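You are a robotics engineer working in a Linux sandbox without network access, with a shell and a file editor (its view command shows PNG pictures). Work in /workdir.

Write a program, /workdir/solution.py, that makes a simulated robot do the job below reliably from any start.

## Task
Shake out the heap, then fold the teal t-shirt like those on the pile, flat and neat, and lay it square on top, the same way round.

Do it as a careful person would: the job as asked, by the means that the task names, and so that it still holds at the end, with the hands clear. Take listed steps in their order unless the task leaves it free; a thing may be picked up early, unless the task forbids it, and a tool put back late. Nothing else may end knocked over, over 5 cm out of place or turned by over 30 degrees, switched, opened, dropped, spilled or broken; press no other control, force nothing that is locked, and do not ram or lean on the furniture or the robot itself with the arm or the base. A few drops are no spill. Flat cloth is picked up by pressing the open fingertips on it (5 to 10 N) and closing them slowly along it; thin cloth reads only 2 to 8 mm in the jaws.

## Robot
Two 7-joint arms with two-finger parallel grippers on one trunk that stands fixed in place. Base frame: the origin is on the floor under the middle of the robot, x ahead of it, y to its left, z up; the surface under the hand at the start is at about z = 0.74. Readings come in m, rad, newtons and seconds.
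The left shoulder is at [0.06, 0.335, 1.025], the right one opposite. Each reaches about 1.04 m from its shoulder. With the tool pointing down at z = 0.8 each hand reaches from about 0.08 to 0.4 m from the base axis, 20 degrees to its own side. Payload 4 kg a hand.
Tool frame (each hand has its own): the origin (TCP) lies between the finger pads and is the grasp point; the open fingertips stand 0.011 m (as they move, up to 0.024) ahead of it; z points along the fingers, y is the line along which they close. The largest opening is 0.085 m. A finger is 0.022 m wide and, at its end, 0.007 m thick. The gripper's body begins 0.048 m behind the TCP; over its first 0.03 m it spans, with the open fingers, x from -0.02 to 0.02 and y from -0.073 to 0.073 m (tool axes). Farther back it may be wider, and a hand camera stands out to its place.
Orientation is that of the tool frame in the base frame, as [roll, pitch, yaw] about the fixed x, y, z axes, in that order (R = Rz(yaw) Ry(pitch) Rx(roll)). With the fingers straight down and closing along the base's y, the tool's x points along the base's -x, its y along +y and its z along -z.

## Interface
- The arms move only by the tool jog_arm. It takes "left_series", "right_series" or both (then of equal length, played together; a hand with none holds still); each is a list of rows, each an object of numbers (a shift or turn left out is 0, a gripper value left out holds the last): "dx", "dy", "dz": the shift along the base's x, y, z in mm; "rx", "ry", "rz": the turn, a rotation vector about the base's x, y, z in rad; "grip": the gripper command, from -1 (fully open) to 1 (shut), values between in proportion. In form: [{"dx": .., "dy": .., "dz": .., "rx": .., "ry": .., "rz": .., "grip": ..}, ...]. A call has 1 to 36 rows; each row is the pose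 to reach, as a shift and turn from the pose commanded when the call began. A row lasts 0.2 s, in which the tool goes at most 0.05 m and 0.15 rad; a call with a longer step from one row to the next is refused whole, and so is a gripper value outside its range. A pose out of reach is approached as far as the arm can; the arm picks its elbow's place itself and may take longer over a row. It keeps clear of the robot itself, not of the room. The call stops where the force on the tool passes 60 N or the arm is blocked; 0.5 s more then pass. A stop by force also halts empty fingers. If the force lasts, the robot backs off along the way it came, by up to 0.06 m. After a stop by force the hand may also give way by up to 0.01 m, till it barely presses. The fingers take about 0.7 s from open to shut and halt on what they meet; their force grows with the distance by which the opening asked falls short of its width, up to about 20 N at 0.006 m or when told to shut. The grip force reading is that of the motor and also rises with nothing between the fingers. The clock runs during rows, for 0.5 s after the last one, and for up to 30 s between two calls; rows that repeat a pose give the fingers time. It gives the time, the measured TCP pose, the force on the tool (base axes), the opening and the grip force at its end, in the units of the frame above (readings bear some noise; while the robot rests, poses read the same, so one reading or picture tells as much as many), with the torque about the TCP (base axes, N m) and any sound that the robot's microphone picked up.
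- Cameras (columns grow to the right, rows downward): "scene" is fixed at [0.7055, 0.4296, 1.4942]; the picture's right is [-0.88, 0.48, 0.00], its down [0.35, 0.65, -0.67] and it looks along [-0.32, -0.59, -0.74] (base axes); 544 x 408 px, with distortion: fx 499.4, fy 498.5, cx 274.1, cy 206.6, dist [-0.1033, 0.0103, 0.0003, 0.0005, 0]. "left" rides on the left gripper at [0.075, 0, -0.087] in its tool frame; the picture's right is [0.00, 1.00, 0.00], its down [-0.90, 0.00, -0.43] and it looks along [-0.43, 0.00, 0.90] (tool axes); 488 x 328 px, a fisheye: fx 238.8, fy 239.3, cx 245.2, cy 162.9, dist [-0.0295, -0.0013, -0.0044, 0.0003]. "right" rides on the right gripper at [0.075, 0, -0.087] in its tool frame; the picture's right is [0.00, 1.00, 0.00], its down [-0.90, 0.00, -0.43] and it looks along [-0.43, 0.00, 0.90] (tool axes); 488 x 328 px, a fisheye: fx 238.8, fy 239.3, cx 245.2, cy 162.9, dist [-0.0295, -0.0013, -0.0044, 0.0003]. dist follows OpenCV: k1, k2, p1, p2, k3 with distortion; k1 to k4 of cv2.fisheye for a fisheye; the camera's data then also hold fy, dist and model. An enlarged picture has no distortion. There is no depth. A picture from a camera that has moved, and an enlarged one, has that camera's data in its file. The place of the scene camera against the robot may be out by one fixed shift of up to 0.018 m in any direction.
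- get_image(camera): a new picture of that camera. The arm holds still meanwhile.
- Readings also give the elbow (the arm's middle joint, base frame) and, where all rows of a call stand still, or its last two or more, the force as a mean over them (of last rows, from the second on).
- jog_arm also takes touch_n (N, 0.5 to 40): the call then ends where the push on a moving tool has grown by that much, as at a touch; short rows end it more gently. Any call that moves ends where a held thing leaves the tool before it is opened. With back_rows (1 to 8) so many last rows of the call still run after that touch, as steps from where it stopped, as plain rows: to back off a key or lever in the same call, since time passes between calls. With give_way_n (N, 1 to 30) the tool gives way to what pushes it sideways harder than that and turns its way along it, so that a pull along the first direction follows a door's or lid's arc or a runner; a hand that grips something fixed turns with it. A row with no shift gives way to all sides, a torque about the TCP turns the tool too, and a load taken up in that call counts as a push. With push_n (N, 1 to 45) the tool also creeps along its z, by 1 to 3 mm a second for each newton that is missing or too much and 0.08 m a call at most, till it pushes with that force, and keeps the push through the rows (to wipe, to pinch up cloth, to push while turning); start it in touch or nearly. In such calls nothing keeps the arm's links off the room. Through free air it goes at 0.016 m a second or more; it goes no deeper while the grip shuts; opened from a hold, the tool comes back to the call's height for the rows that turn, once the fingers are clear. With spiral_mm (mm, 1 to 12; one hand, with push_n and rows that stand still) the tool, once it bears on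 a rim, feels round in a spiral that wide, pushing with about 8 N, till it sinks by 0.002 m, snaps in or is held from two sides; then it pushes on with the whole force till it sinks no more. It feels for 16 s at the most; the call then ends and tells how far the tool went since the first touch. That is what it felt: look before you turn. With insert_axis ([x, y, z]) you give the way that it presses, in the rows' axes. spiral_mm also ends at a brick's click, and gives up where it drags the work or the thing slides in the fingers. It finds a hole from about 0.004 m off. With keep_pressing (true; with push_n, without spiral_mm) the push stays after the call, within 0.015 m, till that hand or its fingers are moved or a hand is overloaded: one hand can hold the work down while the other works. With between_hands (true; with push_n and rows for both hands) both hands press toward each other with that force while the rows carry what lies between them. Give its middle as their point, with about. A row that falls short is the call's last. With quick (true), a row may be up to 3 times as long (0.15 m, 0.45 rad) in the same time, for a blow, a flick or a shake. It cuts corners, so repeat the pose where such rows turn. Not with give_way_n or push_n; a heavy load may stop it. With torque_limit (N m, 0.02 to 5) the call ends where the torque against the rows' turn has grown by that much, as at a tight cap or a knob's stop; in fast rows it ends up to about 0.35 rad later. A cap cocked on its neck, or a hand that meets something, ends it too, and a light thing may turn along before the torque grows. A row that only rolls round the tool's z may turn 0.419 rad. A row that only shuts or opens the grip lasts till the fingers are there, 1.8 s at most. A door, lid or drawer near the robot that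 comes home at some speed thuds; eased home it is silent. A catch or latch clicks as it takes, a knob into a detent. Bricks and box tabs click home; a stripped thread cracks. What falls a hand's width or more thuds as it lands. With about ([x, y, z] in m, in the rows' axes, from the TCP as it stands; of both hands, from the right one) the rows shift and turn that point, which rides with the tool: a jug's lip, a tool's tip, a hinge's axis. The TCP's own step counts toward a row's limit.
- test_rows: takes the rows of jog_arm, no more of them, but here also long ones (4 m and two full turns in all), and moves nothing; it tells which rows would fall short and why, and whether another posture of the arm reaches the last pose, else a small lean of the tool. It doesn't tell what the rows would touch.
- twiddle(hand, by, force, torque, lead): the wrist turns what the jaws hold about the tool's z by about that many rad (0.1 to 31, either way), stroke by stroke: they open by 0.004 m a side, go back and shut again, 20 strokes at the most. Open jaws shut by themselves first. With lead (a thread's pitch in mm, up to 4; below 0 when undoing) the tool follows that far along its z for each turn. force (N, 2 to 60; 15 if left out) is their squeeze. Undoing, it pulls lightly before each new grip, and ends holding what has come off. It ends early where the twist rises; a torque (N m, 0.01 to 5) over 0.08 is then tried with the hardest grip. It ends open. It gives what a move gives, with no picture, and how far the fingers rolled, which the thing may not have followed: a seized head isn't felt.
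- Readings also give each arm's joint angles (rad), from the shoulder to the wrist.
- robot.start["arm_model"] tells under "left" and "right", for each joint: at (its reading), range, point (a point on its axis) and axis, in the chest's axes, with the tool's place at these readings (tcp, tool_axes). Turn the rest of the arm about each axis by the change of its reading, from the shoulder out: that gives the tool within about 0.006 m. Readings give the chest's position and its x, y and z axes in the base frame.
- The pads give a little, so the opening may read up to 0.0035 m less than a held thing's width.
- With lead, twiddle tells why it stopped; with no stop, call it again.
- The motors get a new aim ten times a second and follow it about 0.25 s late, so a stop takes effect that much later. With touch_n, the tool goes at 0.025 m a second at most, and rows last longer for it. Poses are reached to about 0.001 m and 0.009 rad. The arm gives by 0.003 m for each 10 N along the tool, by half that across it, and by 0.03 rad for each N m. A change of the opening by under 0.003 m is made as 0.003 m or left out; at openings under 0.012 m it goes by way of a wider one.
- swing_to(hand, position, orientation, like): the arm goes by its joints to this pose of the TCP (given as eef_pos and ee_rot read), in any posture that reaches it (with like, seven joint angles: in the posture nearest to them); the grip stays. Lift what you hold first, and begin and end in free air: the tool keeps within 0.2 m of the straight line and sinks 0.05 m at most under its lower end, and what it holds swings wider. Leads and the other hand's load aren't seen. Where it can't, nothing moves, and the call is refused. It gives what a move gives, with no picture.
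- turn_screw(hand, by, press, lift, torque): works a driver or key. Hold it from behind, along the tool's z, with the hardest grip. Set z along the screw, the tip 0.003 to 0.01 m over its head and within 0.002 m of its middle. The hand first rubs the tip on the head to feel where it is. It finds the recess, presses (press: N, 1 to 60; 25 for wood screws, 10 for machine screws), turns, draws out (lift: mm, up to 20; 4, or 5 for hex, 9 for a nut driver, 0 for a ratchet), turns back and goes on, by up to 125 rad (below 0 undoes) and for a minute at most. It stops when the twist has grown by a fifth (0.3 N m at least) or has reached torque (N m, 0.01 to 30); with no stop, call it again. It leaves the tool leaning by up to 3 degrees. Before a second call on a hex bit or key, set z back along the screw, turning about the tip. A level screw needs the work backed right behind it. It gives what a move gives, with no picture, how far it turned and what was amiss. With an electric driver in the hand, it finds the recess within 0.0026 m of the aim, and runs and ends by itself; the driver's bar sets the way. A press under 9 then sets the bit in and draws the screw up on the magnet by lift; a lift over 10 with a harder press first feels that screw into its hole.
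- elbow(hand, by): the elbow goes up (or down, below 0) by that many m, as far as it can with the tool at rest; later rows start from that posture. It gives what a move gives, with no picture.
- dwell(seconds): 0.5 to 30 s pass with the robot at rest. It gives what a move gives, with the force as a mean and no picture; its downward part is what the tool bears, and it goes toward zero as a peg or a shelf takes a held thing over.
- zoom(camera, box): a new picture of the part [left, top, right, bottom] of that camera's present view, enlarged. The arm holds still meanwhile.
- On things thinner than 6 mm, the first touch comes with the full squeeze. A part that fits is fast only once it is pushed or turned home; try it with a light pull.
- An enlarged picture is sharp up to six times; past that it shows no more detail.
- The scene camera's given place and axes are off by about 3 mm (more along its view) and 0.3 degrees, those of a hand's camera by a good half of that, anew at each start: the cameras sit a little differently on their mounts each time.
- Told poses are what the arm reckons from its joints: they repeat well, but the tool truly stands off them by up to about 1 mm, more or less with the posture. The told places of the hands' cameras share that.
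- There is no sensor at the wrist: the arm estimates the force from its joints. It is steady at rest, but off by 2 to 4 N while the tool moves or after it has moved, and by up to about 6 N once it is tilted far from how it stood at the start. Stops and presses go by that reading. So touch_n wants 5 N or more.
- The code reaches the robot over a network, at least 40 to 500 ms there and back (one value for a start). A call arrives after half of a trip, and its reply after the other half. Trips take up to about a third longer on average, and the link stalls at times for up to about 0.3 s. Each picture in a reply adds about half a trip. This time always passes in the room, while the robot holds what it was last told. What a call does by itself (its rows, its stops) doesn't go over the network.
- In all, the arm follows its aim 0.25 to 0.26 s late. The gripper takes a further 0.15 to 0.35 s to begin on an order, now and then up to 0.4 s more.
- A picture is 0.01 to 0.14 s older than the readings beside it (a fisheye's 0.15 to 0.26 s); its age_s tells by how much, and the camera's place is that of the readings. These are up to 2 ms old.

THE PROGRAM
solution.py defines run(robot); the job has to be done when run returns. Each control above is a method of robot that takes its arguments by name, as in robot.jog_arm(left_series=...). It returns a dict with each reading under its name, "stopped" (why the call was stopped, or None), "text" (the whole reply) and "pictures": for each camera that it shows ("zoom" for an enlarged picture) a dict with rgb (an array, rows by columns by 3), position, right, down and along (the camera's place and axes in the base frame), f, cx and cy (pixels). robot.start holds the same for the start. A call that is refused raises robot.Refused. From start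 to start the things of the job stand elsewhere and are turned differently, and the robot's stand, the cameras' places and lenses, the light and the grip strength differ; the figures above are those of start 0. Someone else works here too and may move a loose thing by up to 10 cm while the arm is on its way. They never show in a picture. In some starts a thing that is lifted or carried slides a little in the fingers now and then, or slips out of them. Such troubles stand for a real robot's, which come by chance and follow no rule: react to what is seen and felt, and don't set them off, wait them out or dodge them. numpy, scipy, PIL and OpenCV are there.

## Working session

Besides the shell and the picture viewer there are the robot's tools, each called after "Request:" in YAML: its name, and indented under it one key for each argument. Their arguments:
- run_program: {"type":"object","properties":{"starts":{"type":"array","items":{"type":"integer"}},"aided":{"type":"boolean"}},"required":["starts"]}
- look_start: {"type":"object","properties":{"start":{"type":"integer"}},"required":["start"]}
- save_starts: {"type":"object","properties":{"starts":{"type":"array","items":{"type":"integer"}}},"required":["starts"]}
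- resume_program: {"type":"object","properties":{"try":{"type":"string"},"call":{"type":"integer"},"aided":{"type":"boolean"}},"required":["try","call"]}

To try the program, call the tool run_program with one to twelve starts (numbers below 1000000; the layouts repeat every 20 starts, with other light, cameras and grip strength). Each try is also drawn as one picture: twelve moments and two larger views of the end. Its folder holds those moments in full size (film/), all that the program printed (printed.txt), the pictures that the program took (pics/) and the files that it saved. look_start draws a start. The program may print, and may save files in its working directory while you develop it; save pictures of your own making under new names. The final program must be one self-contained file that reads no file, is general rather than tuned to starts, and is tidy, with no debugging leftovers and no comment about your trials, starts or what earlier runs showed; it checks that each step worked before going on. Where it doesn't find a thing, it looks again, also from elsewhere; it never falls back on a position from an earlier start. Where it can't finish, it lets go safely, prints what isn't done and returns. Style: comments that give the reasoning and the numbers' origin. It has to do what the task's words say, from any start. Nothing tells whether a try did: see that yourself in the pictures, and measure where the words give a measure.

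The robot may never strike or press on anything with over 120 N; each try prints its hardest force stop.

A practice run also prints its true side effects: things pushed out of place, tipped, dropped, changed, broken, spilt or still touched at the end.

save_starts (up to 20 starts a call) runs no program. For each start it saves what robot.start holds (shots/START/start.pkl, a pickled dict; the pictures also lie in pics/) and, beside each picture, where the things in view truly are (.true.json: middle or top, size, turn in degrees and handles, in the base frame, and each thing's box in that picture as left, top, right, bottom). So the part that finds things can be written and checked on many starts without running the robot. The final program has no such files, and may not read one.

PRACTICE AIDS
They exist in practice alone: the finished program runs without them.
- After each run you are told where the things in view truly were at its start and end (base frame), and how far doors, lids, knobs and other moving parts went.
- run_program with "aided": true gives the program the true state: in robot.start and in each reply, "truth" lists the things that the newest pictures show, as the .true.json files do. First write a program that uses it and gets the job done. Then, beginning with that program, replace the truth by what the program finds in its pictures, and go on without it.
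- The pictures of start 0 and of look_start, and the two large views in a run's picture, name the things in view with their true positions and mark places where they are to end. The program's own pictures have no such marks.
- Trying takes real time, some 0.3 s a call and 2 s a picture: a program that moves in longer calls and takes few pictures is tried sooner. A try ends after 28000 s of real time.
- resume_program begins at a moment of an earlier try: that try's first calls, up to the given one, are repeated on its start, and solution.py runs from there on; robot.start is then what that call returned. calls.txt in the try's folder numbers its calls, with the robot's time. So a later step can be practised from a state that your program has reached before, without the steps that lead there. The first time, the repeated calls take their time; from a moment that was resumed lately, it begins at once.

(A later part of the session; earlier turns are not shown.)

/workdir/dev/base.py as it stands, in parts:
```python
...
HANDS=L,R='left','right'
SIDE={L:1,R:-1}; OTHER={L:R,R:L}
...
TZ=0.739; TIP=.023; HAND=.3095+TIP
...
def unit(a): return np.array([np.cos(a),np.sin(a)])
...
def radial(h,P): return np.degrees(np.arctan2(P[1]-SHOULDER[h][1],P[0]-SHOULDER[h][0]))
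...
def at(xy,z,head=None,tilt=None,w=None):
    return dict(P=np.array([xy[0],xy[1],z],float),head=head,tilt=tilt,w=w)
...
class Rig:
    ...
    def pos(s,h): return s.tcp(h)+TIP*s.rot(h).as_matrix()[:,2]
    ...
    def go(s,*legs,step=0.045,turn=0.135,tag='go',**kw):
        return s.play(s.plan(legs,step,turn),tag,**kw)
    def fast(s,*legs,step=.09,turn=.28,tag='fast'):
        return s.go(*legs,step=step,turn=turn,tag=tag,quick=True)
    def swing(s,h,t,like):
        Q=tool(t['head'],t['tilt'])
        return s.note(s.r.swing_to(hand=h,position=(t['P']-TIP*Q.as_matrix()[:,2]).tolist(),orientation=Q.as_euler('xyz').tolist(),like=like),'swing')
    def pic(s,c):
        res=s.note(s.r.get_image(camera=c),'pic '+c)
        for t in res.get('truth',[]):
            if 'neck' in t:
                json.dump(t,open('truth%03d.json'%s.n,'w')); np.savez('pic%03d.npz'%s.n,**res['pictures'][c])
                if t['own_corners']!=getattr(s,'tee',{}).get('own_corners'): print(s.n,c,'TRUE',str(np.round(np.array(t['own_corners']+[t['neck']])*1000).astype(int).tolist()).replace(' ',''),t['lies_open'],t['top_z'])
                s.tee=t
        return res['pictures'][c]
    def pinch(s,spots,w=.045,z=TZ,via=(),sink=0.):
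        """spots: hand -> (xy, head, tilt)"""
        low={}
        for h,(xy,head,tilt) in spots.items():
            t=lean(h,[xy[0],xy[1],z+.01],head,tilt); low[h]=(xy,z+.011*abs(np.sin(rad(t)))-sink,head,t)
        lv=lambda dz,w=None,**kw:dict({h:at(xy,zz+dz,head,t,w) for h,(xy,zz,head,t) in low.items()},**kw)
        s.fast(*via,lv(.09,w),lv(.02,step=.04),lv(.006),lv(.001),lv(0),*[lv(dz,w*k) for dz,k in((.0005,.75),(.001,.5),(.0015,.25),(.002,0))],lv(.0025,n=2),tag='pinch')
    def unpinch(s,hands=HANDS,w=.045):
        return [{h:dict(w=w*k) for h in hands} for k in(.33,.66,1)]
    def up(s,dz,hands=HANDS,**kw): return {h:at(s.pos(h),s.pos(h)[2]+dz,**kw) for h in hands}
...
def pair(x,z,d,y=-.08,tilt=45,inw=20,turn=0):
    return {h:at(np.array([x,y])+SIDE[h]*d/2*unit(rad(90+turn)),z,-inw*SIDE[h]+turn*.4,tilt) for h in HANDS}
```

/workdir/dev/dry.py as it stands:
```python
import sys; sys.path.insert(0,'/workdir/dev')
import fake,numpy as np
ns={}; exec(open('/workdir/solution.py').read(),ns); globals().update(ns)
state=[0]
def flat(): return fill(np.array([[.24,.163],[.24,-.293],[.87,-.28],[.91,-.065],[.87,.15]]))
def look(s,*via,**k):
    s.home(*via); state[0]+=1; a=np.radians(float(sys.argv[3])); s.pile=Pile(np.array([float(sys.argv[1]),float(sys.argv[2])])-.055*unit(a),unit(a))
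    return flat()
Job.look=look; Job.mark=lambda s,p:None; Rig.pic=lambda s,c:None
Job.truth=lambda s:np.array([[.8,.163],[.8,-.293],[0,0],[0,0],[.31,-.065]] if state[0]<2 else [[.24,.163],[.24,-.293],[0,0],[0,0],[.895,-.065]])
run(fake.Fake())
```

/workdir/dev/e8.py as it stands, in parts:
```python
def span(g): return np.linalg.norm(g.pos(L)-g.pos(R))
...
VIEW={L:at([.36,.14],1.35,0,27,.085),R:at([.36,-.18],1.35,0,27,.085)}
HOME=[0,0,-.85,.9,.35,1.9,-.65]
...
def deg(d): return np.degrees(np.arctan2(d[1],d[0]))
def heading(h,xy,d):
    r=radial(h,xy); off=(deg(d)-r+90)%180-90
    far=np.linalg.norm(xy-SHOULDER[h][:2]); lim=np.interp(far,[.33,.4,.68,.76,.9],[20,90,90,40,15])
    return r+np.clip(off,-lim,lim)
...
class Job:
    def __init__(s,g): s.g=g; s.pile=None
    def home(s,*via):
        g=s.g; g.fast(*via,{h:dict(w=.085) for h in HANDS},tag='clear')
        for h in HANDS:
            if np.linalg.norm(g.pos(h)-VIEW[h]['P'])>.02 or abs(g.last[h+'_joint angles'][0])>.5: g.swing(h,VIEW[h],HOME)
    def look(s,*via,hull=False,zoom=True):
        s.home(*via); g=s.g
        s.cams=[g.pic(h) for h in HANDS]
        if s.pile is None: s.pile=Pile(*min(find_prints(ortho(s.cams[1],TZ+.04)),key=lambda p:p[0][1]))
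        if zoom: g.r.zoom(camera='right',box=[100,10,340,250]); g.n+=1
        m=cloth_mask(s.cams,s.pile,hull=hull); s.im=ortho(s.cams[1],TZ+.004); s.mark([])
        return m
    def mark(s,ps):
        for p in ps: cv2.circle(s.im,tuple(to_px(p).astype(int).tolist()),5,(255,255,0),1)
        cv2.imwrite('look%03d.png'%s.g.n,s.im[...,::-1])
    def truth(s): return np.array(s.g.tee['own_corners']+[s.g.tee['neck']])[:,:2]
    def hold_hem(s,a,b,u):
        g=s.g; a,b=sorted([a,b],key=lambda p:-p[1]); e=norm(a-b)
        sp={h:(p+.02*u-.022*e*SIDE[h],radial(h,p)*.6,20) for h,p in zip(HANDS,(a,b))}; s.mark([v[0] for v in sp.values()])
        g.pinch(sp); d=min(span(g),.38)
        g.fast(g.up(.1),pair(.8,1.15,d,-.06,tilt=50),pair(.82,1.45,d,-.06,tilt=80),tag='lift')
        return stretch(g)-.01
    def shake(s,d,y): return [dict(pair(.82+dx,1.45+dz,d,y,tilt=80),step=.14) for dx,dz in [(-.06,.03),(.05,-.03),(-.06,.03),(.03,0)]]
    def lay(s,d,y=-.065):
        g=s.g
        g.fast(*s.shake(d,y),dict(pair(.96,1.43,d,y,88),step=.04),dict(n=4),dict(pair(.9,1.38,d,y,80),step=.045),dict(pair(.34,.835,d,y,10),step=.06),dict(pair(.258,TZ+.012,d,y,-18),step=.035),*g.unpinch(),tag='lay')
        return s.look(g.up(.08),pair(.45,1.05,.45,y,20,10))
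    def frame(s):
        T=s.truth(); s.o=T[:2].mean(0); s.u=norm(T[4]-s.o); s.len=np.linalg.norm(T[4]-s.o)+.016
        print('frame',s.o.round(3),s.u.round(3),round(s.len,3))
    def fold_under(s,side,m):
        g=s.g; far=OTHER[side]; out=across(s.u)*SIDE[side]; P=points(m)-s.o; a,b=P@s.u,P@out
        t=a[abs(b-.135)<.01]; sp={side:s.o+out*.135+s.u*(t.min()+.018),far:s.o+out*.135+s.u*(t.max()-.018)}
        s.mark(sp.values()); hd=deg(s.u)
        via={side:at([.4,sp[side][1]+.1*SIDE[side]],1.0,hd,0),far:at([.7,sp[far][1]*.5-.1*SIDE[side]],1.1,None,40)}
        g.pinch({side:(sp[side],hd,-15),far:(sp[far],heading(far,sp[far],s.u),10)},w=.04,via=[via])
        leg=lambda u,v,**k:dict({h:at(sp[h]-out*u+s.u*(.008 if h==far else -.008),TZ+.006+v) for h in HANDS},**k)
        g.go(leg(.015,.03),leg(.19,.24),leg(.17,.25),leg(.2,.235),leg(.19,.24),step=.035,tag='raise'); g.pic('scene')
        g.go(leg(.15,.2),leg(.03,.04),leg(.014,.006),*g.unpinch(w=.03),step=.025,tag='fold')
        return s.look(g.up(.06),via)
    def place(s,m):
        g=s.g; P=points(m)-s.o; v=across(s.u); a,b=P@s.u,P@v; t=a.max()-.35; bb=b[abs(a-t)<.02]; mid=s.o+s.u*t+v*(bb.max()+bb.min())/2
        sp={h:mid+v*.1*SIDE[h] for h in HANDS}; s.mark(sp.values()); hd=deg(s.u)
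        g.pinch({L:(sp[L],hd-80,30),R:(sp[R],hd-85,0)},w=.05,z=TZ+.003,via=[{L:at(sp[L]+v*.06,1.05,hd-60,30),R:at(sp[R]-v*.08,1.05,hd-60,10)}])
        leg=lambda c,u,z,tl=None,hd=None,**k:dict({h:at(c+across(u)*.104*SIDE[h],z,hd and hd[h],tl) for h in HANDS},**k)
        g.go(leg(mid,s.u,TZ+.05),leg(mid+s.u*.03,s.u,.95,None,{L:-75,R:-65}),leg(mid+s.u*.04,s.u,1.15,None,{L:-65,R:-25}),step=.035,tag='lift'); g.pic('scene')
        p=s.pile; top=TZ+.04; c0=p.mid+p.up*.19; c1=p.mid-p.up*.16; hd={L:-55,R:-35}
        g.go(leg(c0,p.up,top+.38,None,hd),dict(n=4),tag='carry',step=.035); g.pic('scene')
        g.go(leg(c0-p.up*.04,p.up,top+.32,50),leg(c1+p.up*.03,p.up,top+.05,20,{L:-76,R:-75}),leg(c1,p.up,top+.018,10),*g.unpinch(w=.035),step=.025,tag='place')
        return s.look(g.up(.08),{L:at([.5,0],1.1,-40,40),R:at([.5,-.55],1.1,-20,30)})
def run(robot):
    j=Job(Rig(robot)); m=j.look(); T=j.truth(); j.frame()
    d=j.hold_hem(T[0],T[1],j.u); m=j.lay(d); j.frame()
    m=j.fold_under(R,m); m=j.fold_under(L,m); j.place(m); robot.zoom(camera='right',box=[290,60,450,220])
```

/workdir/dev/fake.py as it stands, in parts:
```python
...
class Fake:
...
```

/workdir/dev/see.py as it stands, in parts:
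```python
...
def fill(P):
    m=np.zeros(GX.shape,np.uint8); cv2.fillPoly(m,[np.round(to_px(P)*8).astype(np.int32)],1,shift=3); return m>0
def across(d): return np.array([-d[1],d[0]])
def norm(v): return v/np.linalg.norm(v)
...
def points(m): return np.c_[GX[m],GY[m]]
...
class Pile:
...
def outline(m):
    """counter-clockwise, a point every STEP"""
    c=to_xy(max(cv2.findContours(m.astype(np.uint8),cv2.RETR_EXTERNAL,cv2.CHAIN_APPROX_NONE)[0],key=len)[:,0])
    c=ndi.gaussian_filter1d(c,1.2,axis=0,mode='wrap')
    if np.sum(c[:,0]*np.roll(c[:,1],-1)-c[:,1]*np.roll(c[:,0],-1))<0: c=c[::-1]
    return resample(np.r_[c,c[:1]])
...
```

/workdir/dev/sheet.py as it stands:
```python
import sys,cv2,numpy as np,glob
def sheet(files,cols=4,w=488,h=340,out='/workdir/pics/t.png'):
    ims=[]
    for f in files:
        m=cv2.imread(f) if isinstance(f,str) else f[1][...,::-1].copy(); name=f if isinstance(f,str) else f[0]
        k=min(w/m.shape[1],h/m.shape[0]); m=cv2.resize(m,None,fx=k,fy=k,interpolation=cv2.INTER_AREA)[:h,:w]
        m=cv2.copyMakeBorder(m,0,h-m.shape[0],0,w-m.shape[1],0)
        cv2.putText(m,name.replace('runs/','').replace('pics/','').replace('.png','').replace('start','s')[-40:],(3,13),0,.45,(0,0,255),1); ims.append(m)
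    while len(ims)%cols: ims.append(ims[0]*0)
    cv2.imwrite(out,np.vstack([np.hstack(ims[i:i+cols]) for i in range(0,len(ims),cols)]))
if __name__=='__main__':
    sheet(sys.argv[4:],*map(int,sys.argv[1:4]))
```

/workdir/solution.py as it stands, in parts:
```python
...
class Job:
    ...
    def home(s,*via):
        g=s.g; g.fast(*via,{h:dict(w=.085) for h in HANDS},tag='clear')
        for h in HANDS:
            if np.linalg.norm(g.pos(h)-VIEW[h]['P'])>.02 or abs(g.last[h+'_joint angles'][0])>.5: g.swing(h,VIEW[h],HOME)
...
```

```bash
cd /workdir; python3 - <<'E'
s=open('dev/e8.py').read()
s=s[:s.index('    def lay(s,d')]
s+='''    def lay(s,d,y=-.065):
        g=s.g
        g.fast(*s.shake(d,y),dict(pair(.95,1.43,d,y,88),step=.04),dict(n=4),dict(pair(.88,1.38,d,y,80),step=.045),dict(pair(.32,.87,d,y,10),step=.06),dict(pair(.27,TZ+.05,d,y,-5),step=.035),*g.unpinch(),tag='lay')
        return s.look(g.up(.08),pair(.45,1.05,.45,y,20,10))
    def frame(s):
        T=s.truth(); s.u=norm(T[4]-T[:2].mean(0)); s.o=T[4]+s.u*.016
        print('frame',s.o.round(3),s.u.round(3))
    def fold_under(s,side,m,w=.03):
        g=s.g; far=OTHER[side]; out=across(s.u)*SIDE[side]; P=points(m)-s.o; a,b=P@s.u,P@out
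        t=a[abs(b-.135)<.01]; sp={side:s.o+out*.135+s.u*(-.47),far:s.o+out*.135+s.u*(t.max()-.016)}
        s.mark(sp.values()); hd=deg(s.u)
        via={side:at([.4,sp[side][1]+.1*SIDE[side]],1.0,hd,0),far:at([.7,sp[far][1]*.5-.1*SIDE[side]],1.1,None,40)}
        g.pinch({side:(sp[side],hd,-5),far:(sp[far],heading(far,sp[far],s.u),10)},w=w,via=[via])
        leg=lambda u,v,**k:dict({h:at(sp[h]-out*u+s.u*(.004 if h==far else -.004),TZ+.006+v) for h in HANDS},**k)
        g.go(leg(.015,.03),leg(.19,.22),leg(.2,.21),step=.04,tag='raise')
        g.go(leg(.15,.17),leg(.03,.04),leg(.012,.008),*g.unpinch(w=w),step=.025,tag='fold')
        return s.look(g.up(.06),via)
    def hang(s,m):
        g=s.g; v=across(s.u); P=points(m)-s.o; a,b=P@s.u,P@v; bb=b[abs(a+.075)<.015]; mid=(bb.max()+bb.min())/2; print('width',np.ptp(bb),'mid',mid,'top',a.max())
        sp={h:s.o+v*(mid+.092*SIDE[h])+s.u*-.052 for h in HANDS}; s.mark(sp.values())
        g.pinch({h:(sp[h],deg(s.u)-15*SIDE[h],25) for h in HANDS},w=.035,z=TZ+.001,via=[{h:at(sp[h]+v*.03*SIDE[h],1.0,-15*SIDE[h],30) for h in HANDS}])
        d=span(g); y=-.1
        g.go(g.up(.04),pair(.72,1.1,d,y,35),pair(.66,1.42,d,y,50),dict(n=5),tag='lift'); g.pic('scene'); g.pic(R)
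        return d
    def c_fold(s,d,x=.66,y=-.1,z=TZ):
        g=s.g
        g.go(pair(x,z+.6,d,y,45),pair(x-.295,z+.305,d,y,15),step=.025,tag='hem'); g.pic('scene'); g.pic(R)
        g.go(pair(x-.28,z+.30,d,y,15),pair(x-.02,z+.06,d,y,20),pair(x-.007,z+.022,d,y,20),*g.unpinch(w=.035),step=.025,tag='chest')
        return s.look(g.up(.06),pair(.55,1.05,.35,y,25))
def run(robot):
    j=Job(Rig(robot)); m=j.look(); T=j.truth(); j.frame()
    d=j.hold_hem(T[0],T[1],j.u); m=j.lay(d); j.frame()
    m=j.fold_under(R,m); j.frame(); m=j.fold_under(L,m); j.frame(); d=j.hang(m); j.c_fold(d)
'''
open('dev/e9.py','w').write(s)
E
cat dev/base.py dev/see.py dev/e9.py > solution.py; sed -i 's/\[.895,-.065\]/[.84,-.065]/; s/\[.87,-.28\],\[.91,-.065\],\[.87,.15\]/[.81,-.28],[.856,-.065],[.81,.15]/' dev/dry.py; mkdir -p /tmp/w; cd /tmp/w && python3 /workdir/dev/dry.py .44 -.6 0 | grep -E "SHORT|<<<|Error|line"
```

```text
(no output)
```

Request:
resume_program:
  try: "007_start10"
  call: 11
  aided: true

```text
start 10: the program ran to its end; ended at 189 s after 47 calls; force stops 0; side effects: none; picture: runs/011_start10/film.png
truly, at the start (base frame, m): teal t-shirt middle [0.498, -0.122, 0.78], its own corners (two of the hem, then the upper outer ends) [[0.372, -0.118, 0.742], [0.519, -0.111, 0.741], [0.4, -0.244, 0.741], [0.42, -0.058, 0.741]], the middle of its top edge [0.633, -0.152, 0.743], 13% lying open
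truly, at the end (base frame, m): teal t-shirt middle [0.507, -0.107, 0.758], its own corners (two of the hem, then the upper outer ends) [[0.617, -0.016, 0.741], [0.578, -0.25, 0.742], [0.434, -0.191, 0.755], [0.421, -0.007, 0.75]], the middle of its top edge [0.683, -0.095, 0.742], 29% lying open
r[389,-183,744,-1,-5] w2 F2 q0.2
17 raise(9) t=104/259  l[839,8,954,-19,47] w3 F-0 q0.1 r[387,15,954,-1,-5] w2 F-1 q0.5
18 fold(16) t=108/291  l[836,-178,753,-19,47] w30 F2 q0.5 r[385,-171,753,-1,-6] w30 F0 q0.2
19 clear(7) t=112/301  l[700,4,1100,-19,40] w85 F1 q0.1 r[399,-284,1001,-1,0] w85 F-1 q-0.2
20 swing t=115/304  l[359,140,1351,0,27] w85 F1 q0.1 r[400,-284,1000,-1,0] w85 F-0 q-0.2
21 swing t=118/308  l[360,140,1350,0,27] w85 F1 q0.1 r[360,-180,1350,0,27] w85 F-2 q-0.1
22 left TRUE [[284,165,751],[365,-74,751],[721,-44,741],[730,194,700],[840,-62,742]] 0.61 0.793
frame [ 0.856 -0.065] [ 0.979 -0.204]
25 pinch(20) t=129/361  l[425,161,744,-12,-4] w4 F5 q0.2 r[835,77,748,9,34] w6 F2 q0.4
26 raise(9) t=132/387  l[377,-31,953,-12,-5] w4 F0 q0.5 r[797,-118,954,9,34] w2 F-2 q0.0
27 fold(16) t=141/448  l[417,152,753,-12,-5] w30 F-1 q0.2 r[835,65,753,9,34] w30 F-0 q0.4
28 clear(6) t=145/457  l[400,262,1000,-12,0] w85 F0 q-0.2 r[700,-62,1100,9,40] w85 F-1 q0.1
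29 swing t=148/460  l[360,140,1350,0,27] w85 F-0 q0.2 r[700,-62,1100,9,40] w85 F-1 q0.1
30 swing t=152/463  l[360,140,1350,0,27] w85 F1 q0.2 r[360,-180,1350,0,27] w85 F-0 q-0.1
31 left TRUE [[410,51,742],[365,-74,751],[721,-44,741],[644,-33,759],[840,-48,742]] 0.48 0.793
frame [ 0.856 -0.049] [ 0.997 -0.08 ]
width 0.27951203894281396 mid -0.0045509643979501635 top 0.016669580341720096
34 pinch(20) t=163/532  l[811,42,748,-20,25] w8 F2 q0.2 r[797,-138,750,11,25] w4 F2 q0.1
35 lift(22) t=168/572  l[660,-10,1419,-20,58] w4 F-0 q0.4 r[659,-193,1416,20,51] w3 F-2 q-0.2
36 scene TRUE [[641,-10,797],[596,-252,830],[694,-181,1166],[674,-13,1177],[701,-95,1397]] 0.11 1.455
37 right TRUE [[639,-9,797],[585,-246,830],[691,-179,1166],[674,-13,1176],[701,-95,1397]] 0.11 1.454
38 hem(22) t=173/614  l[365,-10,1044,-20,15] w4 F1 q0.3 r[365,-191,1044,20,15] w3 F-1 q-0.6
39 scene TRUE [[618,-16,742],[571,-246,742],[407,-195,810],[383,-13,830],[384,-94,1000]] 0.3 1.06
40 right TRUE [[618,-16,742],[571,-246,742],[405,-194,810],[381,-13,829],[386,-94,1001]] 0.3 1.06
41 chest(21) t=179/668  l[653,-9,761,-20,20] w35 F1 q0.3 r[653,-190,761,20,20] w35 F-1 q-0.1
42 clear(5) t=182/676  l[550,75,1050,-20,25] w85 F0 q-0.1 r[551,-275,1050,20,25] w85 F-0 q-0.8
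43 swing t=185/681  l[359,140,1350,0,27] w85 F1 q0.1 r[551,-275,1050,20,25] w85 F-0 q-0.8
44 swing t=189/685  l[360,140,1350,0,27] w85 F1 q0.1 r[360,-180,1350,0,27] w85 F-0 q-0.1
45 left TRUE [[617,-16,741],[578,-250,742],[434,-191,755],[421,-7,750],[683,-95,742]] 0.29 0.791
```

```bash
cd /workdir; head -22 runs/011_start10/printed.txt | cut -c1-150; python3 dev/sheet.py 4 420 400 $(ls runs/011_start10/pics/*zoom*.png | tail -4) $(ls runs/011_start10/pics/*scene*.png | tail -2) $(ls runs/011_start10/pics/*right*.png | tail -3 | head -2)
```

```text
1 clear(1) t=50/0  l[361,139,1349,0,28] w85 F1 q-0.1 r[360,-179,1350,0,27] w85 F-1 q-1.6
2 swing t=56/4  l[361,139,1349,0,28] w85 F2 q-0.1 r[360,-180,1350,0,27] w85 F-2 q-2.4
frame [ 0.365 -0.003] [-0.954  0.301]
6 pinch(19) t=68/73  l[769,90,746,-10,20] w4 F4 q0.1 r[669,-320,747,-1,20] w4 F3 q-2.8
7 lift(10) t=71/104  l[820,131,1449,-20,80] w4 F1 q-0.3 r[819,-251,1448,20,80] w4 F-1 q-2.9
8 stretch(33) t=74/123 row 11 (left hand): touch as was ask l[819,167,1450,-20,80] w4 F1 q-0.4 r[819,-285,1448,21,80] w4 F-1 q-2.9
span 0.452
9 lay(34) t=83/189  l[271,159,789,-20,-5] w46 F-1 q0.0 r[270,-289,789,20,-8] w45 F-1 q-2.2
10 clear(5) t=86/192  l[450,160,1050,-10,20] w85 F1 q-0.6 r[450,-290,1050,10,20] w85 F-1 q-1.6
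11 swing t=89/196  l[361,140,1351,0,27] w85 F1 q0.1 r[450,-290,1050,10,20] w85 F-1 q-1.6
12 swing t=94/201  l[361,140,1350,0,27] w85 F2 q0.1 r[361,-179,1349,0,27] w85 F-2 q-0.1
13 left TRUE [[282,170,752],[298,-264,748],[728,-280,741],[730,194,700],[845,-56,742]] 0.83 0.765
frame [ 0.861 -0.056] [ 1.    -0.016]
16 pinch(21) t=100/234  l[831,-191,750,-19,47] w3 F3 q0.6 r[389,-183,744,-1,-5] w2 F2 q0.2
17 raise(9) t=104/259  l[839,8,954,-19,47] w3 F-0 q0.1 r[387,15,954,-1,-5] w2 F-1 q0.5
18 fold(16) t=108/291  l[836,-178,753,-19,47] w30 F2 q0.5 r[385,-171,753,-1,-6] w30 F0 q0.2
19 clear(7) t=112/301  l[700,4,1100,-19,40] w85 F1 q0.1 r[399,-284,1001,-1,0] w85 F-1 q-0.2
20 swing t=115/304  l[359,140,1351,0,27] w85 F1 q0.1 r[400,-284,1000,-1,0] w85 F-0 q-0.2
21 swing t=118/308  l[360,140,1350,0,27] w85 F1 q0.1 r[360,-180,1350,0,27] w85 F-2 q-0.1
22 left TRUE [[284,165,751],[365,-74,751],[721,-44,741],[730,194,700],[840,-62,742]] 0.61 0.793
frame [ 0.856 -0.065] [ 0.979 -0.204]
25 pinch(20) t=129/361  l[425,161,744,-12,-4] w4 F5 q0.2 r[835,77,748,9,34] w6 F2 q0.4
```

View /workdir/pics/t.png

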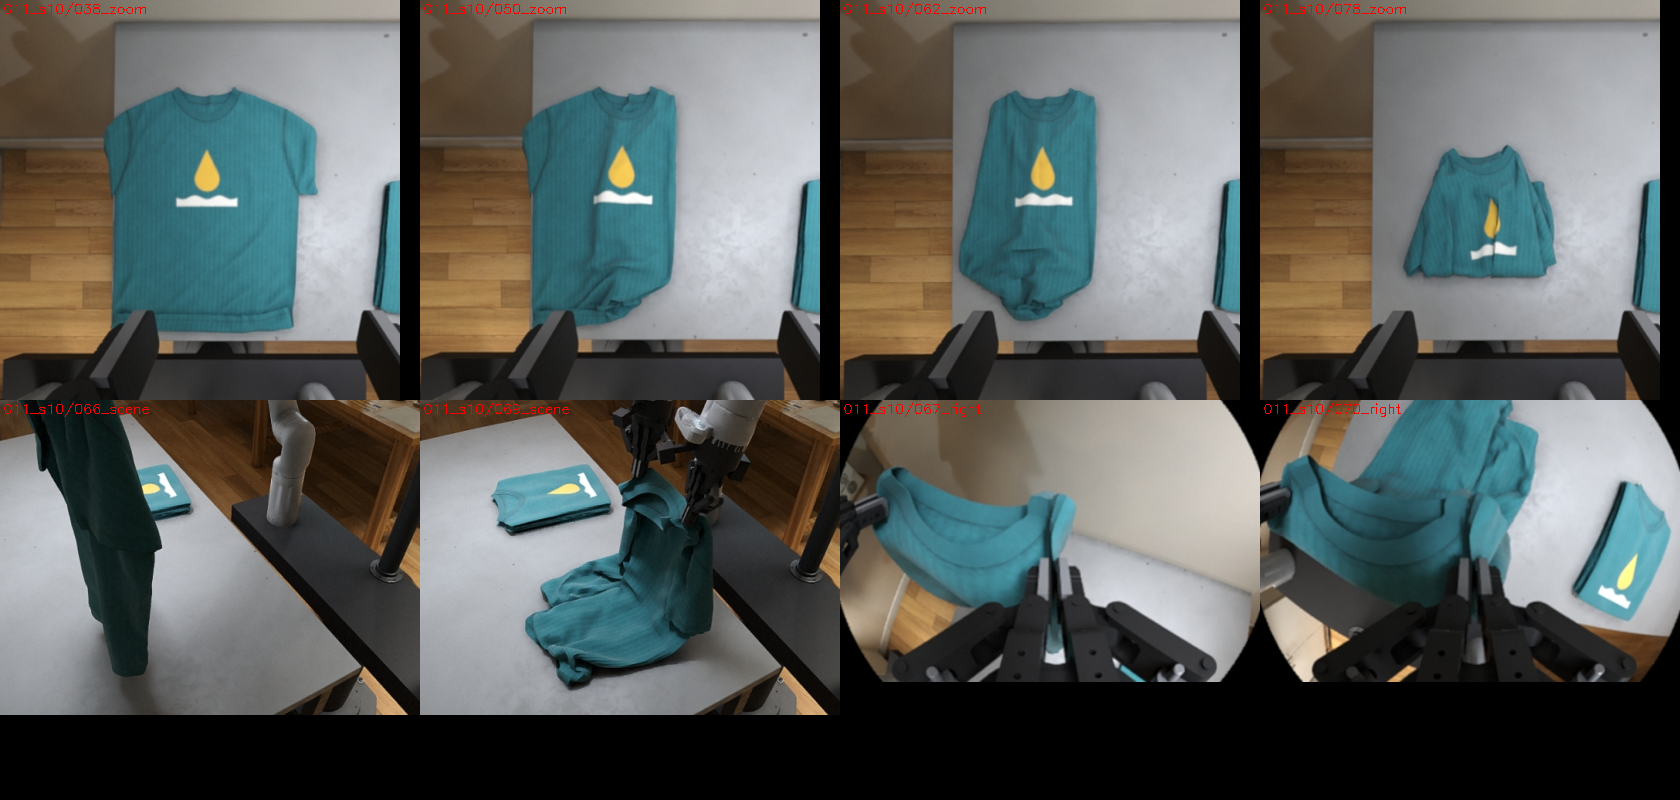

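```bash
cd /workdir; cat runs/009_start10/calls.txt | sed -n 12,24p | tr '\n' '|'; python3 - <<'E'
s=open('dev/e8.py').read()
s=s[:s.index('    def hold_hem(s')]
s=s.replace('''            if np.linalg.norm(g.pos(h)-VIEW[h]['P'])>.02 or abs(g.last[h+'_joint angles'][0])>.5: g.swing(h,VIEW[h],HOME)
''','''            for _ in range(2):
                if np.linalg.norm(g.pos(h)-VIEW[h]['P'])>.02 or abs(g.last[h+'_joint angles'][0])>.6: g.swing(h,VIEW[h],HOME)
''').replace("box=[100,10,340,250]","box=s.box").replace("s.g=g; s.pile=None","s.g=g; s.pile=None; s.box=[100,10,340,250]")
open('dev/job.py','w').write(s)
open('dev/e10.py','w').write('''    def shake(s,d,y): return [dict(pair(.82+dx,1.45+dz,d,y,tilt=80),step=.14) for dx,dz in [(-.06,.03),(.05,-.03),(-.06,.03),(.03,0)]]
    def lay_away(s,d,y=-.085):
        g=s.g
        g.fast(*s.shake(d,y),dict(pair(.4,1.43,d,y,72,58),step=.065),dict(pair(.28,1.42,d,y,72,64),n=7),dict(n=4),tag='carry'); g.pic('scene')
        end={h:at([.95,y+SIDE[h]*d/2],TZ+.012,-8*SIDE[h],40) for h in HANDS}
        g.fast(dict(pair(.35,1.37,d,y,70,60),step=.03),dict(pair(.62,1.1,d,y,50,42),step=.055),dict({h:dict(v,P=v['P']+[-.06,0,.06]) for h,v in end.items()},step=.055),dict(end,step=.03),*g.unpinch(),tag='lay')
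        return s.look(g.up(.08),pair(.8,1.,.45,y,40,10))
    def frame(s):
        T=s.truth(); s.o=T[:2].mean(0); s.u=norm(T[4]-s.o); s.len=np.linalg.norm(T[4]-s.o)+.016; s.hem=sorted(T[:2],key=lambda p:-p[1])
        print('frame',s.o.round(3),s.u.round(3),round(s.len,3))
    def side_fold(s,side,m,W=.14):
        g=s.g; near=OTHER[side]; out=-across(s.u)*SIDE[side]; c=outline(m); c=c[c[:,1]<.185]; a,b=(c-s.o)@s.u,(c-s.o)@out
        hem=c[np.argmax(b-a-(a>.15))]-out*.016+s.u*.012
        cuff=c[np.argmax(b+.35*a-(a<.4))]-out*.016-s.u*.014
        sp={side:hem,near:cuff}
        r={h:(sp[h]-s.o)@out-W for h in HANDS}; print('flap',r)
        s.mark(sp.values()); hd=80*SIDE[side]
        via={side:at([.7,sp[side][1]+.05*SIDE[side]],1.15,0,50),near:at([.42,-.08-.1*SIDE[side]],.98,50*SIDE[side],35)}
        g.pinch({side:(hem,radial(side,hem),25),near:(cuff,hd,15)},w=.03,via=[via])
        legs=[{h:at(sp[h]-out*r[h]*u+s.u*(.003 if h==near else -.003),TZ+.012+v*r[h],None,None if h==side else t) for h in HANDS} for u,v,t in[(.05,.2,15),(.85,.95,30),(1.15,.85,40),(1.9,.12,55),(1.95,0,55)]]
        g.go(*legs[:2],step=.03,tag='raise'); g.pic('scene')
        g.go(*legs[2:],*g.unpinch(w=.025),step=.025,tag='fold')
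        return s.look(g.up(.06),via)
def run(robot):
    j=Job(Rig(robot)); g=j.g
    m=j.lay_away(span(g)-.01); j.frame()
    m=j.side_fold(R,m); m=j.side_fold(L,m)
''')
E
cat dev/base.py dev/see.py dev/job.py dev/e10.py > solution.py; python3 -c "import ast;ast.parse(open('solution.py').read())"
```

```text
12 50.1 s jog_arm|13 55.2 s swing_to|14 55.3 s get_image|15 55.4 s get_image|16 55.7 s zoom|17 59.4 s swing_to|18 63.2 s swing_to|19 72.5 s jog_arm|20 75.8 s jog_arm|21 78.5 s jog_arm|22 82.2 s jog_arm|23 82.2 s get_image|24 89.1 s jog_arm|
```

Request:
resume_program:
  try: "009_start10"
  call: 21
  aided: true

```text
start 10: the program crashed; ended at 117 s after 11 calls; force stops 0; side effects: tee is still touched; picture: runs/012_start10/film.png
truly, at the start (base frame, m): teal t-shirt middle [0.498, -0.122, 0.78], its own corners (two of the hem, then the upper outer ends) [[0.372, -0.118, 0.742], [0.519, -0.111, 0.741], [0.4, -0.244, 0.741], [0.42, -0.058, 0.741]], the middle of its top edge [0.633, -0.152, 0.743], 13% lying open
truly, at the end (base frame, m): teal t-shirt middle [0.615, -0.077, 0.745], its own corners (two of the hem, then the upper outer ends) [[0.973, 0.148, 0.742], [0.967, -0.293, 0.75], [0.437, -0.342, 0.752], [0.409, 0.21, 0.74]], the middle of its top edge [0.309, -0.076, 0.742], 93% lying open; folded t-shirt middle [0.466, -0.643, 0.749], turned -97.0 degrees; folded t-shirt middle [0.452, -0.637, 0.769], turned -96.0 degrees
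1 carry(23) t=84/40  l[280,137,1420,-64,72] w4 F1 q-1.2 r[281,-307,1420,64,72] w2 F-0 q-1.6
2 scene TRUE [[294,125,1425],[303,-288,1417],[294,-320,865],[259,171,866],[285,-84,779]] 0.09 1.445
3 lay(25) t=91/102  l[949,137,752,-8,40] w45 F0 q0.0 r[950,-307,752,8,40] w45 F-1 q-0.3
4 clear(5) t=94/110  l[800,139,1000,-10,40] w85 F2 q-0.3 r[800,-310,1000,10,40] w85 F-2 q-0.6
5 swing t=98/115  l[360,141,1350,0,27] w85 F0 q0.0 r[800,-310,1000,10,40] w85 F-2 q-0.6
6 swing t=102/119  l[360,141,1350,0,27] w85 F-1 q0.0 r[360,-180,1351,0,27] w85 F-2 q-0.1
7 left TRUE [[972,148,742],[971,-304,742],[452,-338,742],[409,210,740],[309,-76,742]] 0.93 0.772
frame [ 0.972 -0.078] [-1.     0.003] 0.679
flap {'left': np.float64(0.13927474508374416), 'right': np.float64(0.0692166782875566)}
10 pinch(21) t=116/196  l[440,-357,747,-80,16] w6 F5 q0.9 r[966,-287,749,3,38] w3 F1 q-0.1
11 raise(8) t=117/210  l[435,-349,774,-80,15] w3 F2 q0.9 r[969,-284,764,3,39] w3 F-2 q-0.0
     ['left hand SHORT: row 2 (row 2: the arm would meet the other arm; short by 0.003 m and 0.0 rad)']
Traceback (most recent call last):
  File "solution.py", line 269, in run
    m=j.side_fold(R,m); m=j.side_fold(L,m)
  File "solution.py", line 263, in side_fold
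    g.go(*legs[:2],step=.03,tag='raise'); g.pic('scene')
    ~~~~^^^^^^^^^^^^^^^^^^^^^^^^^^^^^^^^
  File "solution.py", line 105, in go
    return s.play(s.plan(legs,step,turn),tag,**kw)
           ~~~~~~^^^^^^^^^^^^^^^^^^^^^^^^^^^^^^^^^
  File "solution.py", line 82, in play
    if 'out of reach' in res['text'] and s.strict: raise SystemError('short')
                                                   ^^^^^^^^^^^^^^^^^^^^^^^^^^
SystemError: short
```

```bash
cd /workdir; r=$(ls -d runs/012*); python3 dev/sheet.py 3 488 420 $(ls $r/pics/*zoom*.png | tail -3) $(ls $r/pics/*scene*.png | tail -3)
```

```text
(no output)
```

View /workdir/pics/t.png

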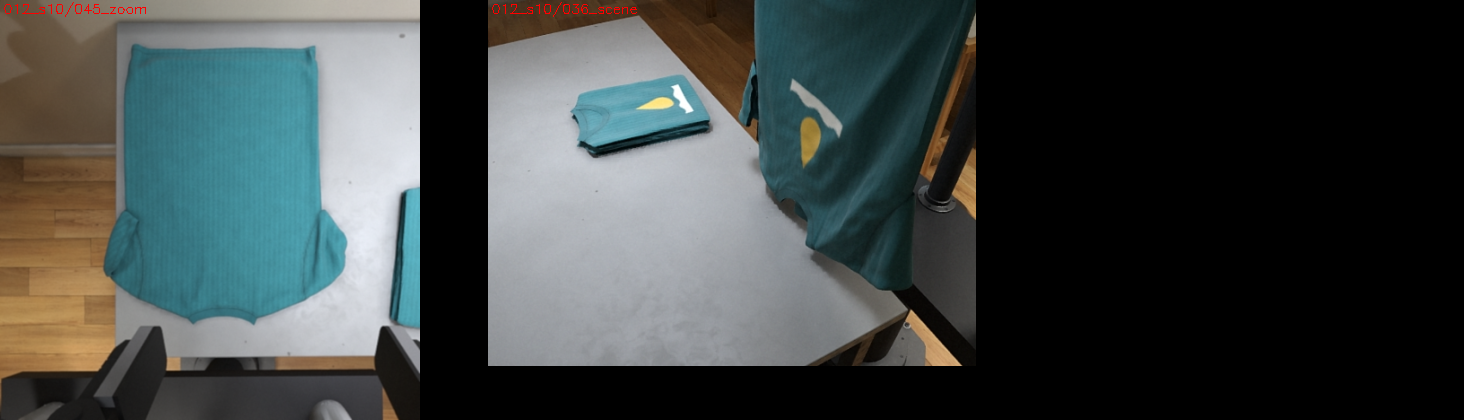

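```bash
cd /workdir; cat runs/012_start10/calls.txt | tail -12 | tr '\n' '|'; python3 - <<'E'
s=open('dev/e10.py').read()
s=s.replace("near:(cuff,hd,15)}","near:(cuff,hd,45)}").replace("[(.05,.2,15),(.85,.95,30),(1.15,.85,40),(1.9,.12,55),(1.95,0,55)]","[(.05,.2,45),(.85,.95,55),(1.15,.85,55),(1.9,.12,60),(1.95,0,60)]").replace("50*SIDE[side],35)}","60*SIDE[side],45)}")
s=s.replace("m=j.lay_away(span(g)-.01); j.frame()","m=j.look(); j.frame()")
open('dev/e10.py','w').write(s)
open('dev/dry.py','w').write('''import sys; sys.path.insert(0,'/workdir/dev')
import fake,numpy as np
ns={}; exec(open('/workdir/solution.py').read(),ns); globals().update(ns)
state=[0]
half=[[.97,.228],[.55,.228],[.55,.26],[.44,.3],[.41,.29],[.34,.2],[.295,.07]]
def flat(): return fill(np.array([[x,-.08+y] for x,y in half]+[[x,-.08-y] for x,y in half[::-1]]))
def look(s,*via,**k):
    s.home(*via); state[0]+=1; a=np.radians(float(sys.argv[3])); s.pile=Pile(np.array([float(sys.argv[1]),float(sys.argv[2])])-.055*unit(a),unit(a))
    return flat()
Job.look=look; Job.mark=lambda s,p:None; Rig.pic=lambda s,c:None
Job.truth=lambda s:np.array([[.97,.148],[.97,-.304],[0,0],[0,0],[.31,-.078]])
run(fake.Fake())
''')
E
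cat dev/base.py dev/see.py dev/job.py dev/e10.py > solution.py; cd /tmp/w;  python3 /workdir/dev/dry.py .44 -.6 0 | cut -c1-130; sed 's/near:(cuff,hd,45)/near:(cuff,hd,15)/' -i /workdir/solution.py;  python3 /workdir/dev/dry.py .44 -.6 0 | grep gap | head -3; cd /workdir; cat dev/base.py dev/see.py dev/job.py dev/e10.py > solution.py
```

```text
21 78.5 s jog_arm|22 84.0 s jog_arm|23 84.1 s get_image|24 91.3 s jog_arm|25 94.0 s jog_arm|26 98.2 s swing_to|27 101.9 s swing_to|28 102.0 s get_image|29 102.1 s get_image|30 102.3 s zoom|31 115.5 s jog_arm|32 116.9 s jog_arm|      gap 0.23 low 0.97 q1 [0.1 0. ] [0.1 0. ] 
1 clear(1) t=1/0  l[415,198,1098,-180,0] w85 F0 q0.1 r[442,-126,1032,180,0] w85 F0 q0.0
2 swing t=1/0  l[360,140,1350,0,27] w85 F0 q0.1 r[442,-126,1032,180,0] w85 F0 q0.0
3 swing t=1/0  l[360,140,1350,0,27] w85 F0 q0.1 r[360,-180,1350,0,27] w85 F0 q-0.1
frame [ 0.97  -0.078] [-1.  0.] 0.676
flap {'left': np.float64(0.1375687628163773), 'right': np.float64(0.07334545389672736)}
      gap 0.10 low 0.81 q1 [-0.1 -0.3] [ 0.9 -0. ] 
4 pinch(21) t=6/0  l[429,-356,749,-80,45] w85 F0 q0.6 r[957,-291,748,3,35] w85 F0 q-0.0
      gap 0.09 low 0.82 q1 [0.1 0. ] [0.7 0.1] 
5 raise(8) t=8/0  l[426,-239,882,-80,55] w85 F0 q0.1 r[960,-229,821,3,38] w85 F0 q0.1
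      gap 0.10 low 0.78 q1 [-0.4  0.1] [0.  0.3] <<<<<<
6 fold(12) t=11/0  l[426,-87,751,-80,60] w85 F0 q-0.4 r[960,-148,751,3,41] w85 F0 q0.3
      gap 0.21 low 0.84 q1 [-0.5 -0.2] [-0.3  0.3] 
7 clear(8) t=13/0  l[420,20,980,-60,45] w85 F0 q-0.5 r[700,-341,1150,0,50] w85 F0 q-0.2
8 swing t=13/0  l[360,140,1350,0,27] w85 F0 q0.1 r[700,-341,1150,0,50] w85 F0 q-0.2
9 swing t=13/0  l[360,140,1350,0,27] w85 F0 q0.1 r[360,-180,1350,0,27] w85 F0 q-0.1
flap {'left': np.float64(0.06910006610300234), 'right': np.float64(0.10541078053877362)}
      gap 0.14 low 0.81 q1 [-0.1 -0.1] [0.1 0.9] 
10 pinch(21) t=18/0  l[957,131,749,-13,40] w85 F0 q0.1 r[403,167,749,80,45] w85 F0 q0.9
      gap 0.17 low 0.83 q1 [0.1 0.6] [0.2 0.9] 
11 raise(5) t=19/0  l[960,72,817,-13,45] w85 F0 q0.2 r[400,78,851,80,55] w85 F0 q0.6
   SHORT right 7 [ 0.397 -0.058  0.762] 0.004 [ 0.72  1.4   0.94  2.34 -2.    2.04  3.05]
   SHORT right 8 [ 0.397 -0.058  0.762] 0.004 [ 0.72  1.4   0.94  2.34 -2.    2.04  3.05]
   SHORT right 9 [ 0.397 -0.058  0.762] 0.004 [ 0.72  1.4   0.94  2.34 -2.    2.04  3.05]
   SHORT right 10 [ 0.397 -0.058  0.762] 0.004 [ 0.72  1.4   0.94  2.34 -2.    2.04  3.05]
      gap 0.14 low 0.78 q1 [0.2 0.5] [0.4 0.7] <<<<<<
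12 fold(11) t=22/1  l[960,-4,751,-13,52] w85 F0 q0.4 r[400,-39,749,80,60] w85 F0 q0.7
      gap 0.16 low 0.84 q1 [0.4 0.8] [0.5 1. ] 
13 clear(8) t=24/1  l[700,181,1150,0,50] w85 F0 q0.4 r[420,-180,980,60,45] w85 F0 q1.0
14 swing t=24/1  l[360,140,1350,0,27] w85 F0 q0.1 r[420,-180,980,60,45] w85 F0 q1.0
15 swing t=24/1  l[360,140,1350,0,27] w85 F0 q0.1 r[360,-180,1350,0,27] w85 F0 q-0.1
      gap 0.23 low 0.97 q1 [0.1 0. ] [0.1 0. ] 
      gap -0.02 low 0.82 q1 [-0.1 -0.3] [ 1.1 -0. ] <<<<<<
      gap 0.02 low 0.83 q1 [0.2 0. ] [1.1 0.1] <<<<<<
```

```bash
cd /workdir; python3 - <<'E'
s=open('dev/e10.py').read()
s=s.replace("near:(cuff,hd,45)}","near:(cuff,hd,t0)}").replace("s.mark(sp.values()); hd=80*SIDE[side]","s.mark(sp.values()); hd=80*SIDE[side]; t0,t1={L:(45,58),R:(15,42)}[near]")
s=s.replace("None if h==side else t) for","None if h==side else t0+t*(t1-t0)) for").replace("[(.05,.2,45),(.85,.95,55),(1.15,.85,55),(1.9,.12,60),(1.95,0,60)]","[(.05,.2,0),(.85,.95,.6),(1.15,.85,.7),(1.9,.12,1),(1.95,0,1)]")
s=s[:s.index('def run(')]
s+='''    def strip(s,m):
        v=across(s.u); P=points(m)-s.o; a,b=P@s.u,P@v
        for t in np.arange(.03,.68,.1):
            bb=b[abs(a-t)<.01]
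            if len(bb): print('  t %.2f: %.3f..%.3f'%(t,bb.min(),bb.max()),end='')
        print(' len',a.min().round(3),a.max().round(3)); return v,a,b
    def half(s,m):
        g=s.g; v,a,b=s.strip(m); bb=b[abs(a-.04)<.015]; sp={}; to={}
        for h,e in((L,bb.min()+.028),(R,bb.max()-.028)):
            t=a[abs(b-e)<.008].min()+.009; sp[h]=s.o+s.u*t+v*e; to[h]=s.o+s.u*(a.max()-.04)+v*e
        s.mark(sp.values()); hd={L:-15,R:10}
        g.pinch({h:(sp[h],hd[h],30) for h in HANDS},w=.03,z=TZ+.001,via=[{h:at(sp[h]+s.u*.1-v*.03*SIDE[h],1.05,hd[h],50) for h in HANDS}])
        leg=lambda k,z,t:{h:at(sp[h]+k*(to[h]-sp[h]),TZ+z,None,t) for h in HANDS}
        g.go(leg(.03,.04,None),leg(.42,.26,45),leg(.6,.24,40),step=.035,tag='raise'); g.pic('scene')
        g.go(leg(.95,.05,20),leg(1,.025,15),*g.unpinch(w=.03),step=.025,tag='half')
        return s.look(g.up(.06),pair(.42,1.,.4,-.08,15))
    def transfer(s,m):
        g=s.g; v,a,b=s.strip(m); top=a.max(); bb=b[abs(a-top+.07)<.015]; mid=(bb.min()+bb.max())/2; e=np.ptp(bb)/2-.024; n=top-.05-a.min()
        sp={h:s.o+s.u*(top-.05)+v*(mid-e*SIDE[h]) for h in HANDS}; s.mark(sp.values()); hd={L:-50,R:0}
        g.pinch({L:(sp[L],hd[L],25),R:(sp[R],hd[R],15)},w=.045,z=TZ+.002,via=[{h:at(sp[h]-v*.04*SIDE[h],1.0,hd[h],15) for h in HANDS}])
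        leg=lambda c,u,z,tl=None,**k:dict({h:at(c+across(u)*e*SIDE[h],z,None,tl) for h in HANDS},**k)
        c=(sp[L]+sp[R])/2; u=-s.u; p=s.pile; z0=TZ+.04; c0=p.mid-p.up*.16; c1=c0+p.up*(n-.012)
        g.go(leg(c+u*.01,u,TZ+.05),leg(c+u*n*.8,u,TZ+n,10),leg(c+u*n*.8,u,z0+n+.04,10),step=.03,tag='lift'); g.pic('scene')
        g.go(leg(c0,p.up,z0+n+.04,10),dict(n=4),tag='carry',step=.035); g.pic('scene')
        g.go(leg(c0+p.up*.01,p.up,z0+n-.01,10),leg(c1-p.up*.03,p.up,z0+.07,0),leg(c1,p.up,z0+.04,0),step=.025,tag='place'); g.pic('scene'); g.pic(R)
        g.go(*g.unpinch(w=.025),{h:at(g.pos(h)[:2]+p.up*.06,z0+.035) for h in HANDS},step=.015,tag='release')
        s.box=[290,60,450,220]
        return s.look(g.up(.08),{L:at([.5,0],1.1,-40,40),R:at([.5,-.55],1.1,-20,30)})
def run(robot):
    j=Job(Rig(robot)); g=j.g; g.strict=False
    m=j.look(); j.frame()
    m=j.side_fold(R,m); j.strip(m); m=j.side_fold(L,m); m=j.half(m); j.transfer(m)
'''
open('dev/e10.py','w').write(s)
d=open('dev/dry.py').read()
d=d.replace("    return flat()","    return flat() if state[0]<3 else fill(np.array([[x,y] for x,y in[(.295,.057),(.97 if state[0]<4 else .635,.057),(.97 if state[0]<4 else .635,-.213),(.295,-.213)]]))")
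open('dev/dry.py','w').write(d)
E
cat dev/base.py dev/see.py dev/job.py dev/e10.py > solution.py; cd /tmp/w;  python3 /workdir/dev/dry.py .452 -.637 -6 | cut -c1-130 | grep -v swing | tail -42
```

```text
flap {'left': np.float64(0.1375687628163773), 'right': np.float64(0.07334545389672736)}
      gap 0.10 low 0.81 q1 [-0.1 -0.3] [ 0.9 -0. ] 
4 pinch(21) t=6/0  l[429,-356,749,-80,45] w85 F0 q0.6 r[957,-291,748,3,35] w85 F0 q-0.0
      gap 0.09 low 0.82 q1 [0.1 0. ] [0.7 0.1] 
5 raise(8) t=8/0  l[426,-239,882,-80,53] w85 F0 q0.1 r[960,-229,821,3,38] w85 F0 q0.1
      gap 0.10 low 0.78 q1 [-0.3  0.1] [0.1 0.3] <<<<<<
6 fold(12) t=11/0  l[426,-87,751,-80,58] w85 F0 q-0.3 r[960,-148,751,3,41] w85 F0 q0.3
      gap 0.20 low 0.84 q1 [-0.5 -0.2] [-0.3  0.3] 
7 clear(8) t=13/0  l[420,20,980,-60,45] w85 F0 q-0.5 r[700,-341,1150,0,50] w85 F0 q-0.2
  t 0.03: -0.226..0.230  t 0.13: -0.226..0.230  t 0.23: -0.226..0.230  t 0.33: -0.226..0.230  t 0.43: -0.264..0.268  t 0.53: -0.29
flap {'left': np.float64(0.06910006610300234), 'right': np.float64(0.10541078053877362)}
      gap 0.11 low 0.81 q1 [-0.1 -0.1] [0.1 1.2] 
10 pinch(21) t=18/0  l[957,131,749,-13,40] w85 F0 q0.1 r[403,167,744,80,15] w85 F0 q1.1
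      gap 0.12 low 0.82 q1 [0.1 0.6] [0.2 1.1] 
11 raise(7) t=20/1  l[960,72,817,-13,45] w85 F0 q0.2 r[400,78,851,80,31] w85 F0 q0.6
      gap 0.15 low 0.80 q1 [ 0.2 -0.5] [0.4 0.4] <<<<<<
12 fold(11) t=23/1  l[960,-4,751,-13,52] w85 F0 q0.4 r[400,-38,751,80,42] w85 F0 q-0.5
      gap 0.19 low 0.86 q1 [ 0.4 -1.1] [ 0.5 -0.5] 
13 clear(8) t=25/1  l[700,181,1150,0,50] w85 F0 q0.5 r[420,-180,980,60,45] w85 F0 q-1.1
  t 0.03: -0.134..0.136  t 0.13: -0.134..0.136  t 0.23: -0.134..0.136  t 0.33: -0.134..0.136  t 0.43: -0.134..0.136  t 0.53: -0.13
      gap 0.14 low 0.80 q1 [-0.  -0.2] [0.3 0.1] 
16 pinch(21) t=30/1  l[961,28,751,-15,49] w85 F0 q0.3 r[961,-186,749,10,39] w85 F0 q0.1
      gap 0.14 low 0.82 q1 [0.3 0.1] [0.8 0.4] 
17 raise(16) t=33/1  l[585,28,979,-15,40] w85 F0 q0.8 r[585,-186,979,10,40] w85 F0 q0.4
      gap 0.12 low 0.86 q1 [0.9 0.4] [1.2 0.6] 
18 half(19) t=38/1  l[334,28,764,-15,15] w85 F0 q1.2 r[334,-186,764,10,7] w85 F0 q0.6
      gap 0.12 low 0.92 q1 [0.8 0.2] [1.2 0.6] 
19 clear(5) t=39/1  l[420,120,1000,-20,15] w85 F0 q0.8 r[420,-280,1000,20,15] w85 F0 q0.2
  t 0.33: -0.134..0.136  t 0.43: -0.134..0.136  t 0.53: -0.134..0.136  t 0.63: -0.134..0.136 len 0.336 0.676
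      gap 0.12 low 0.84 q1 [-0.1 -0.2] [0.9 0.6] 
22 pinch(18) t=44/1  l[344,32,748,-50,24] w85 F0 q0.8 r[344,-190,745,0,8] w85 F0 q0.6
      gap 0.10 low 0.86 q1 [0.3 0. ] [0.8 0.4] 
23 lift(17) t=48/1  l[576,32,1109,-50,10] w85 F0 q0.4 r[576,-190,1109,0,10] w85 F0 q0.1
      gap -0.00 low 0.97 q1 [ 0.4 -1.1] [1.5 0. ] <<<<<<
24 carry(22) t=53/1  l[304,-510,1109,-50,54] w85 F0 q1.5 r[281,-731,1109,0,10] w85 F0 q-1.1
      gap -0.00 low 0.80 q1 [ 1.3 -1. ] [ 1.5 -0.7] <<<<<<
25 place(19) t=57/1  l[581,-539,819,-50,77] w85 F0 q1.4 r[558,-760,819,0,0] w85 F0 q-0.7
   SHORT left 7 [ 0.626 -0.528  0.819] 0.05 [ 1.04  1.74  1.89  0.03 -0.47  0.2  -1.45]
      gap 0.17 low 0.80 q1 [ 1.  -0.7] [ 1.4 -0.6] <<<<<<
26 release(8) t=59/1  l[674,-516,830,-46,79] w85 F0 q1.0 r[617,-766,814,0,3] w85 F0 q-0.6
      gap 0.21 low 0.84 q1 [ 0.  -0.7] [ 1.3 -0.4] 
27 clear(10) t=62/1  l[500,0,1100,-40,40] w85 F0 q0.0 r[500,-550,1100,-20,30] w85 F0 q-0.4
```

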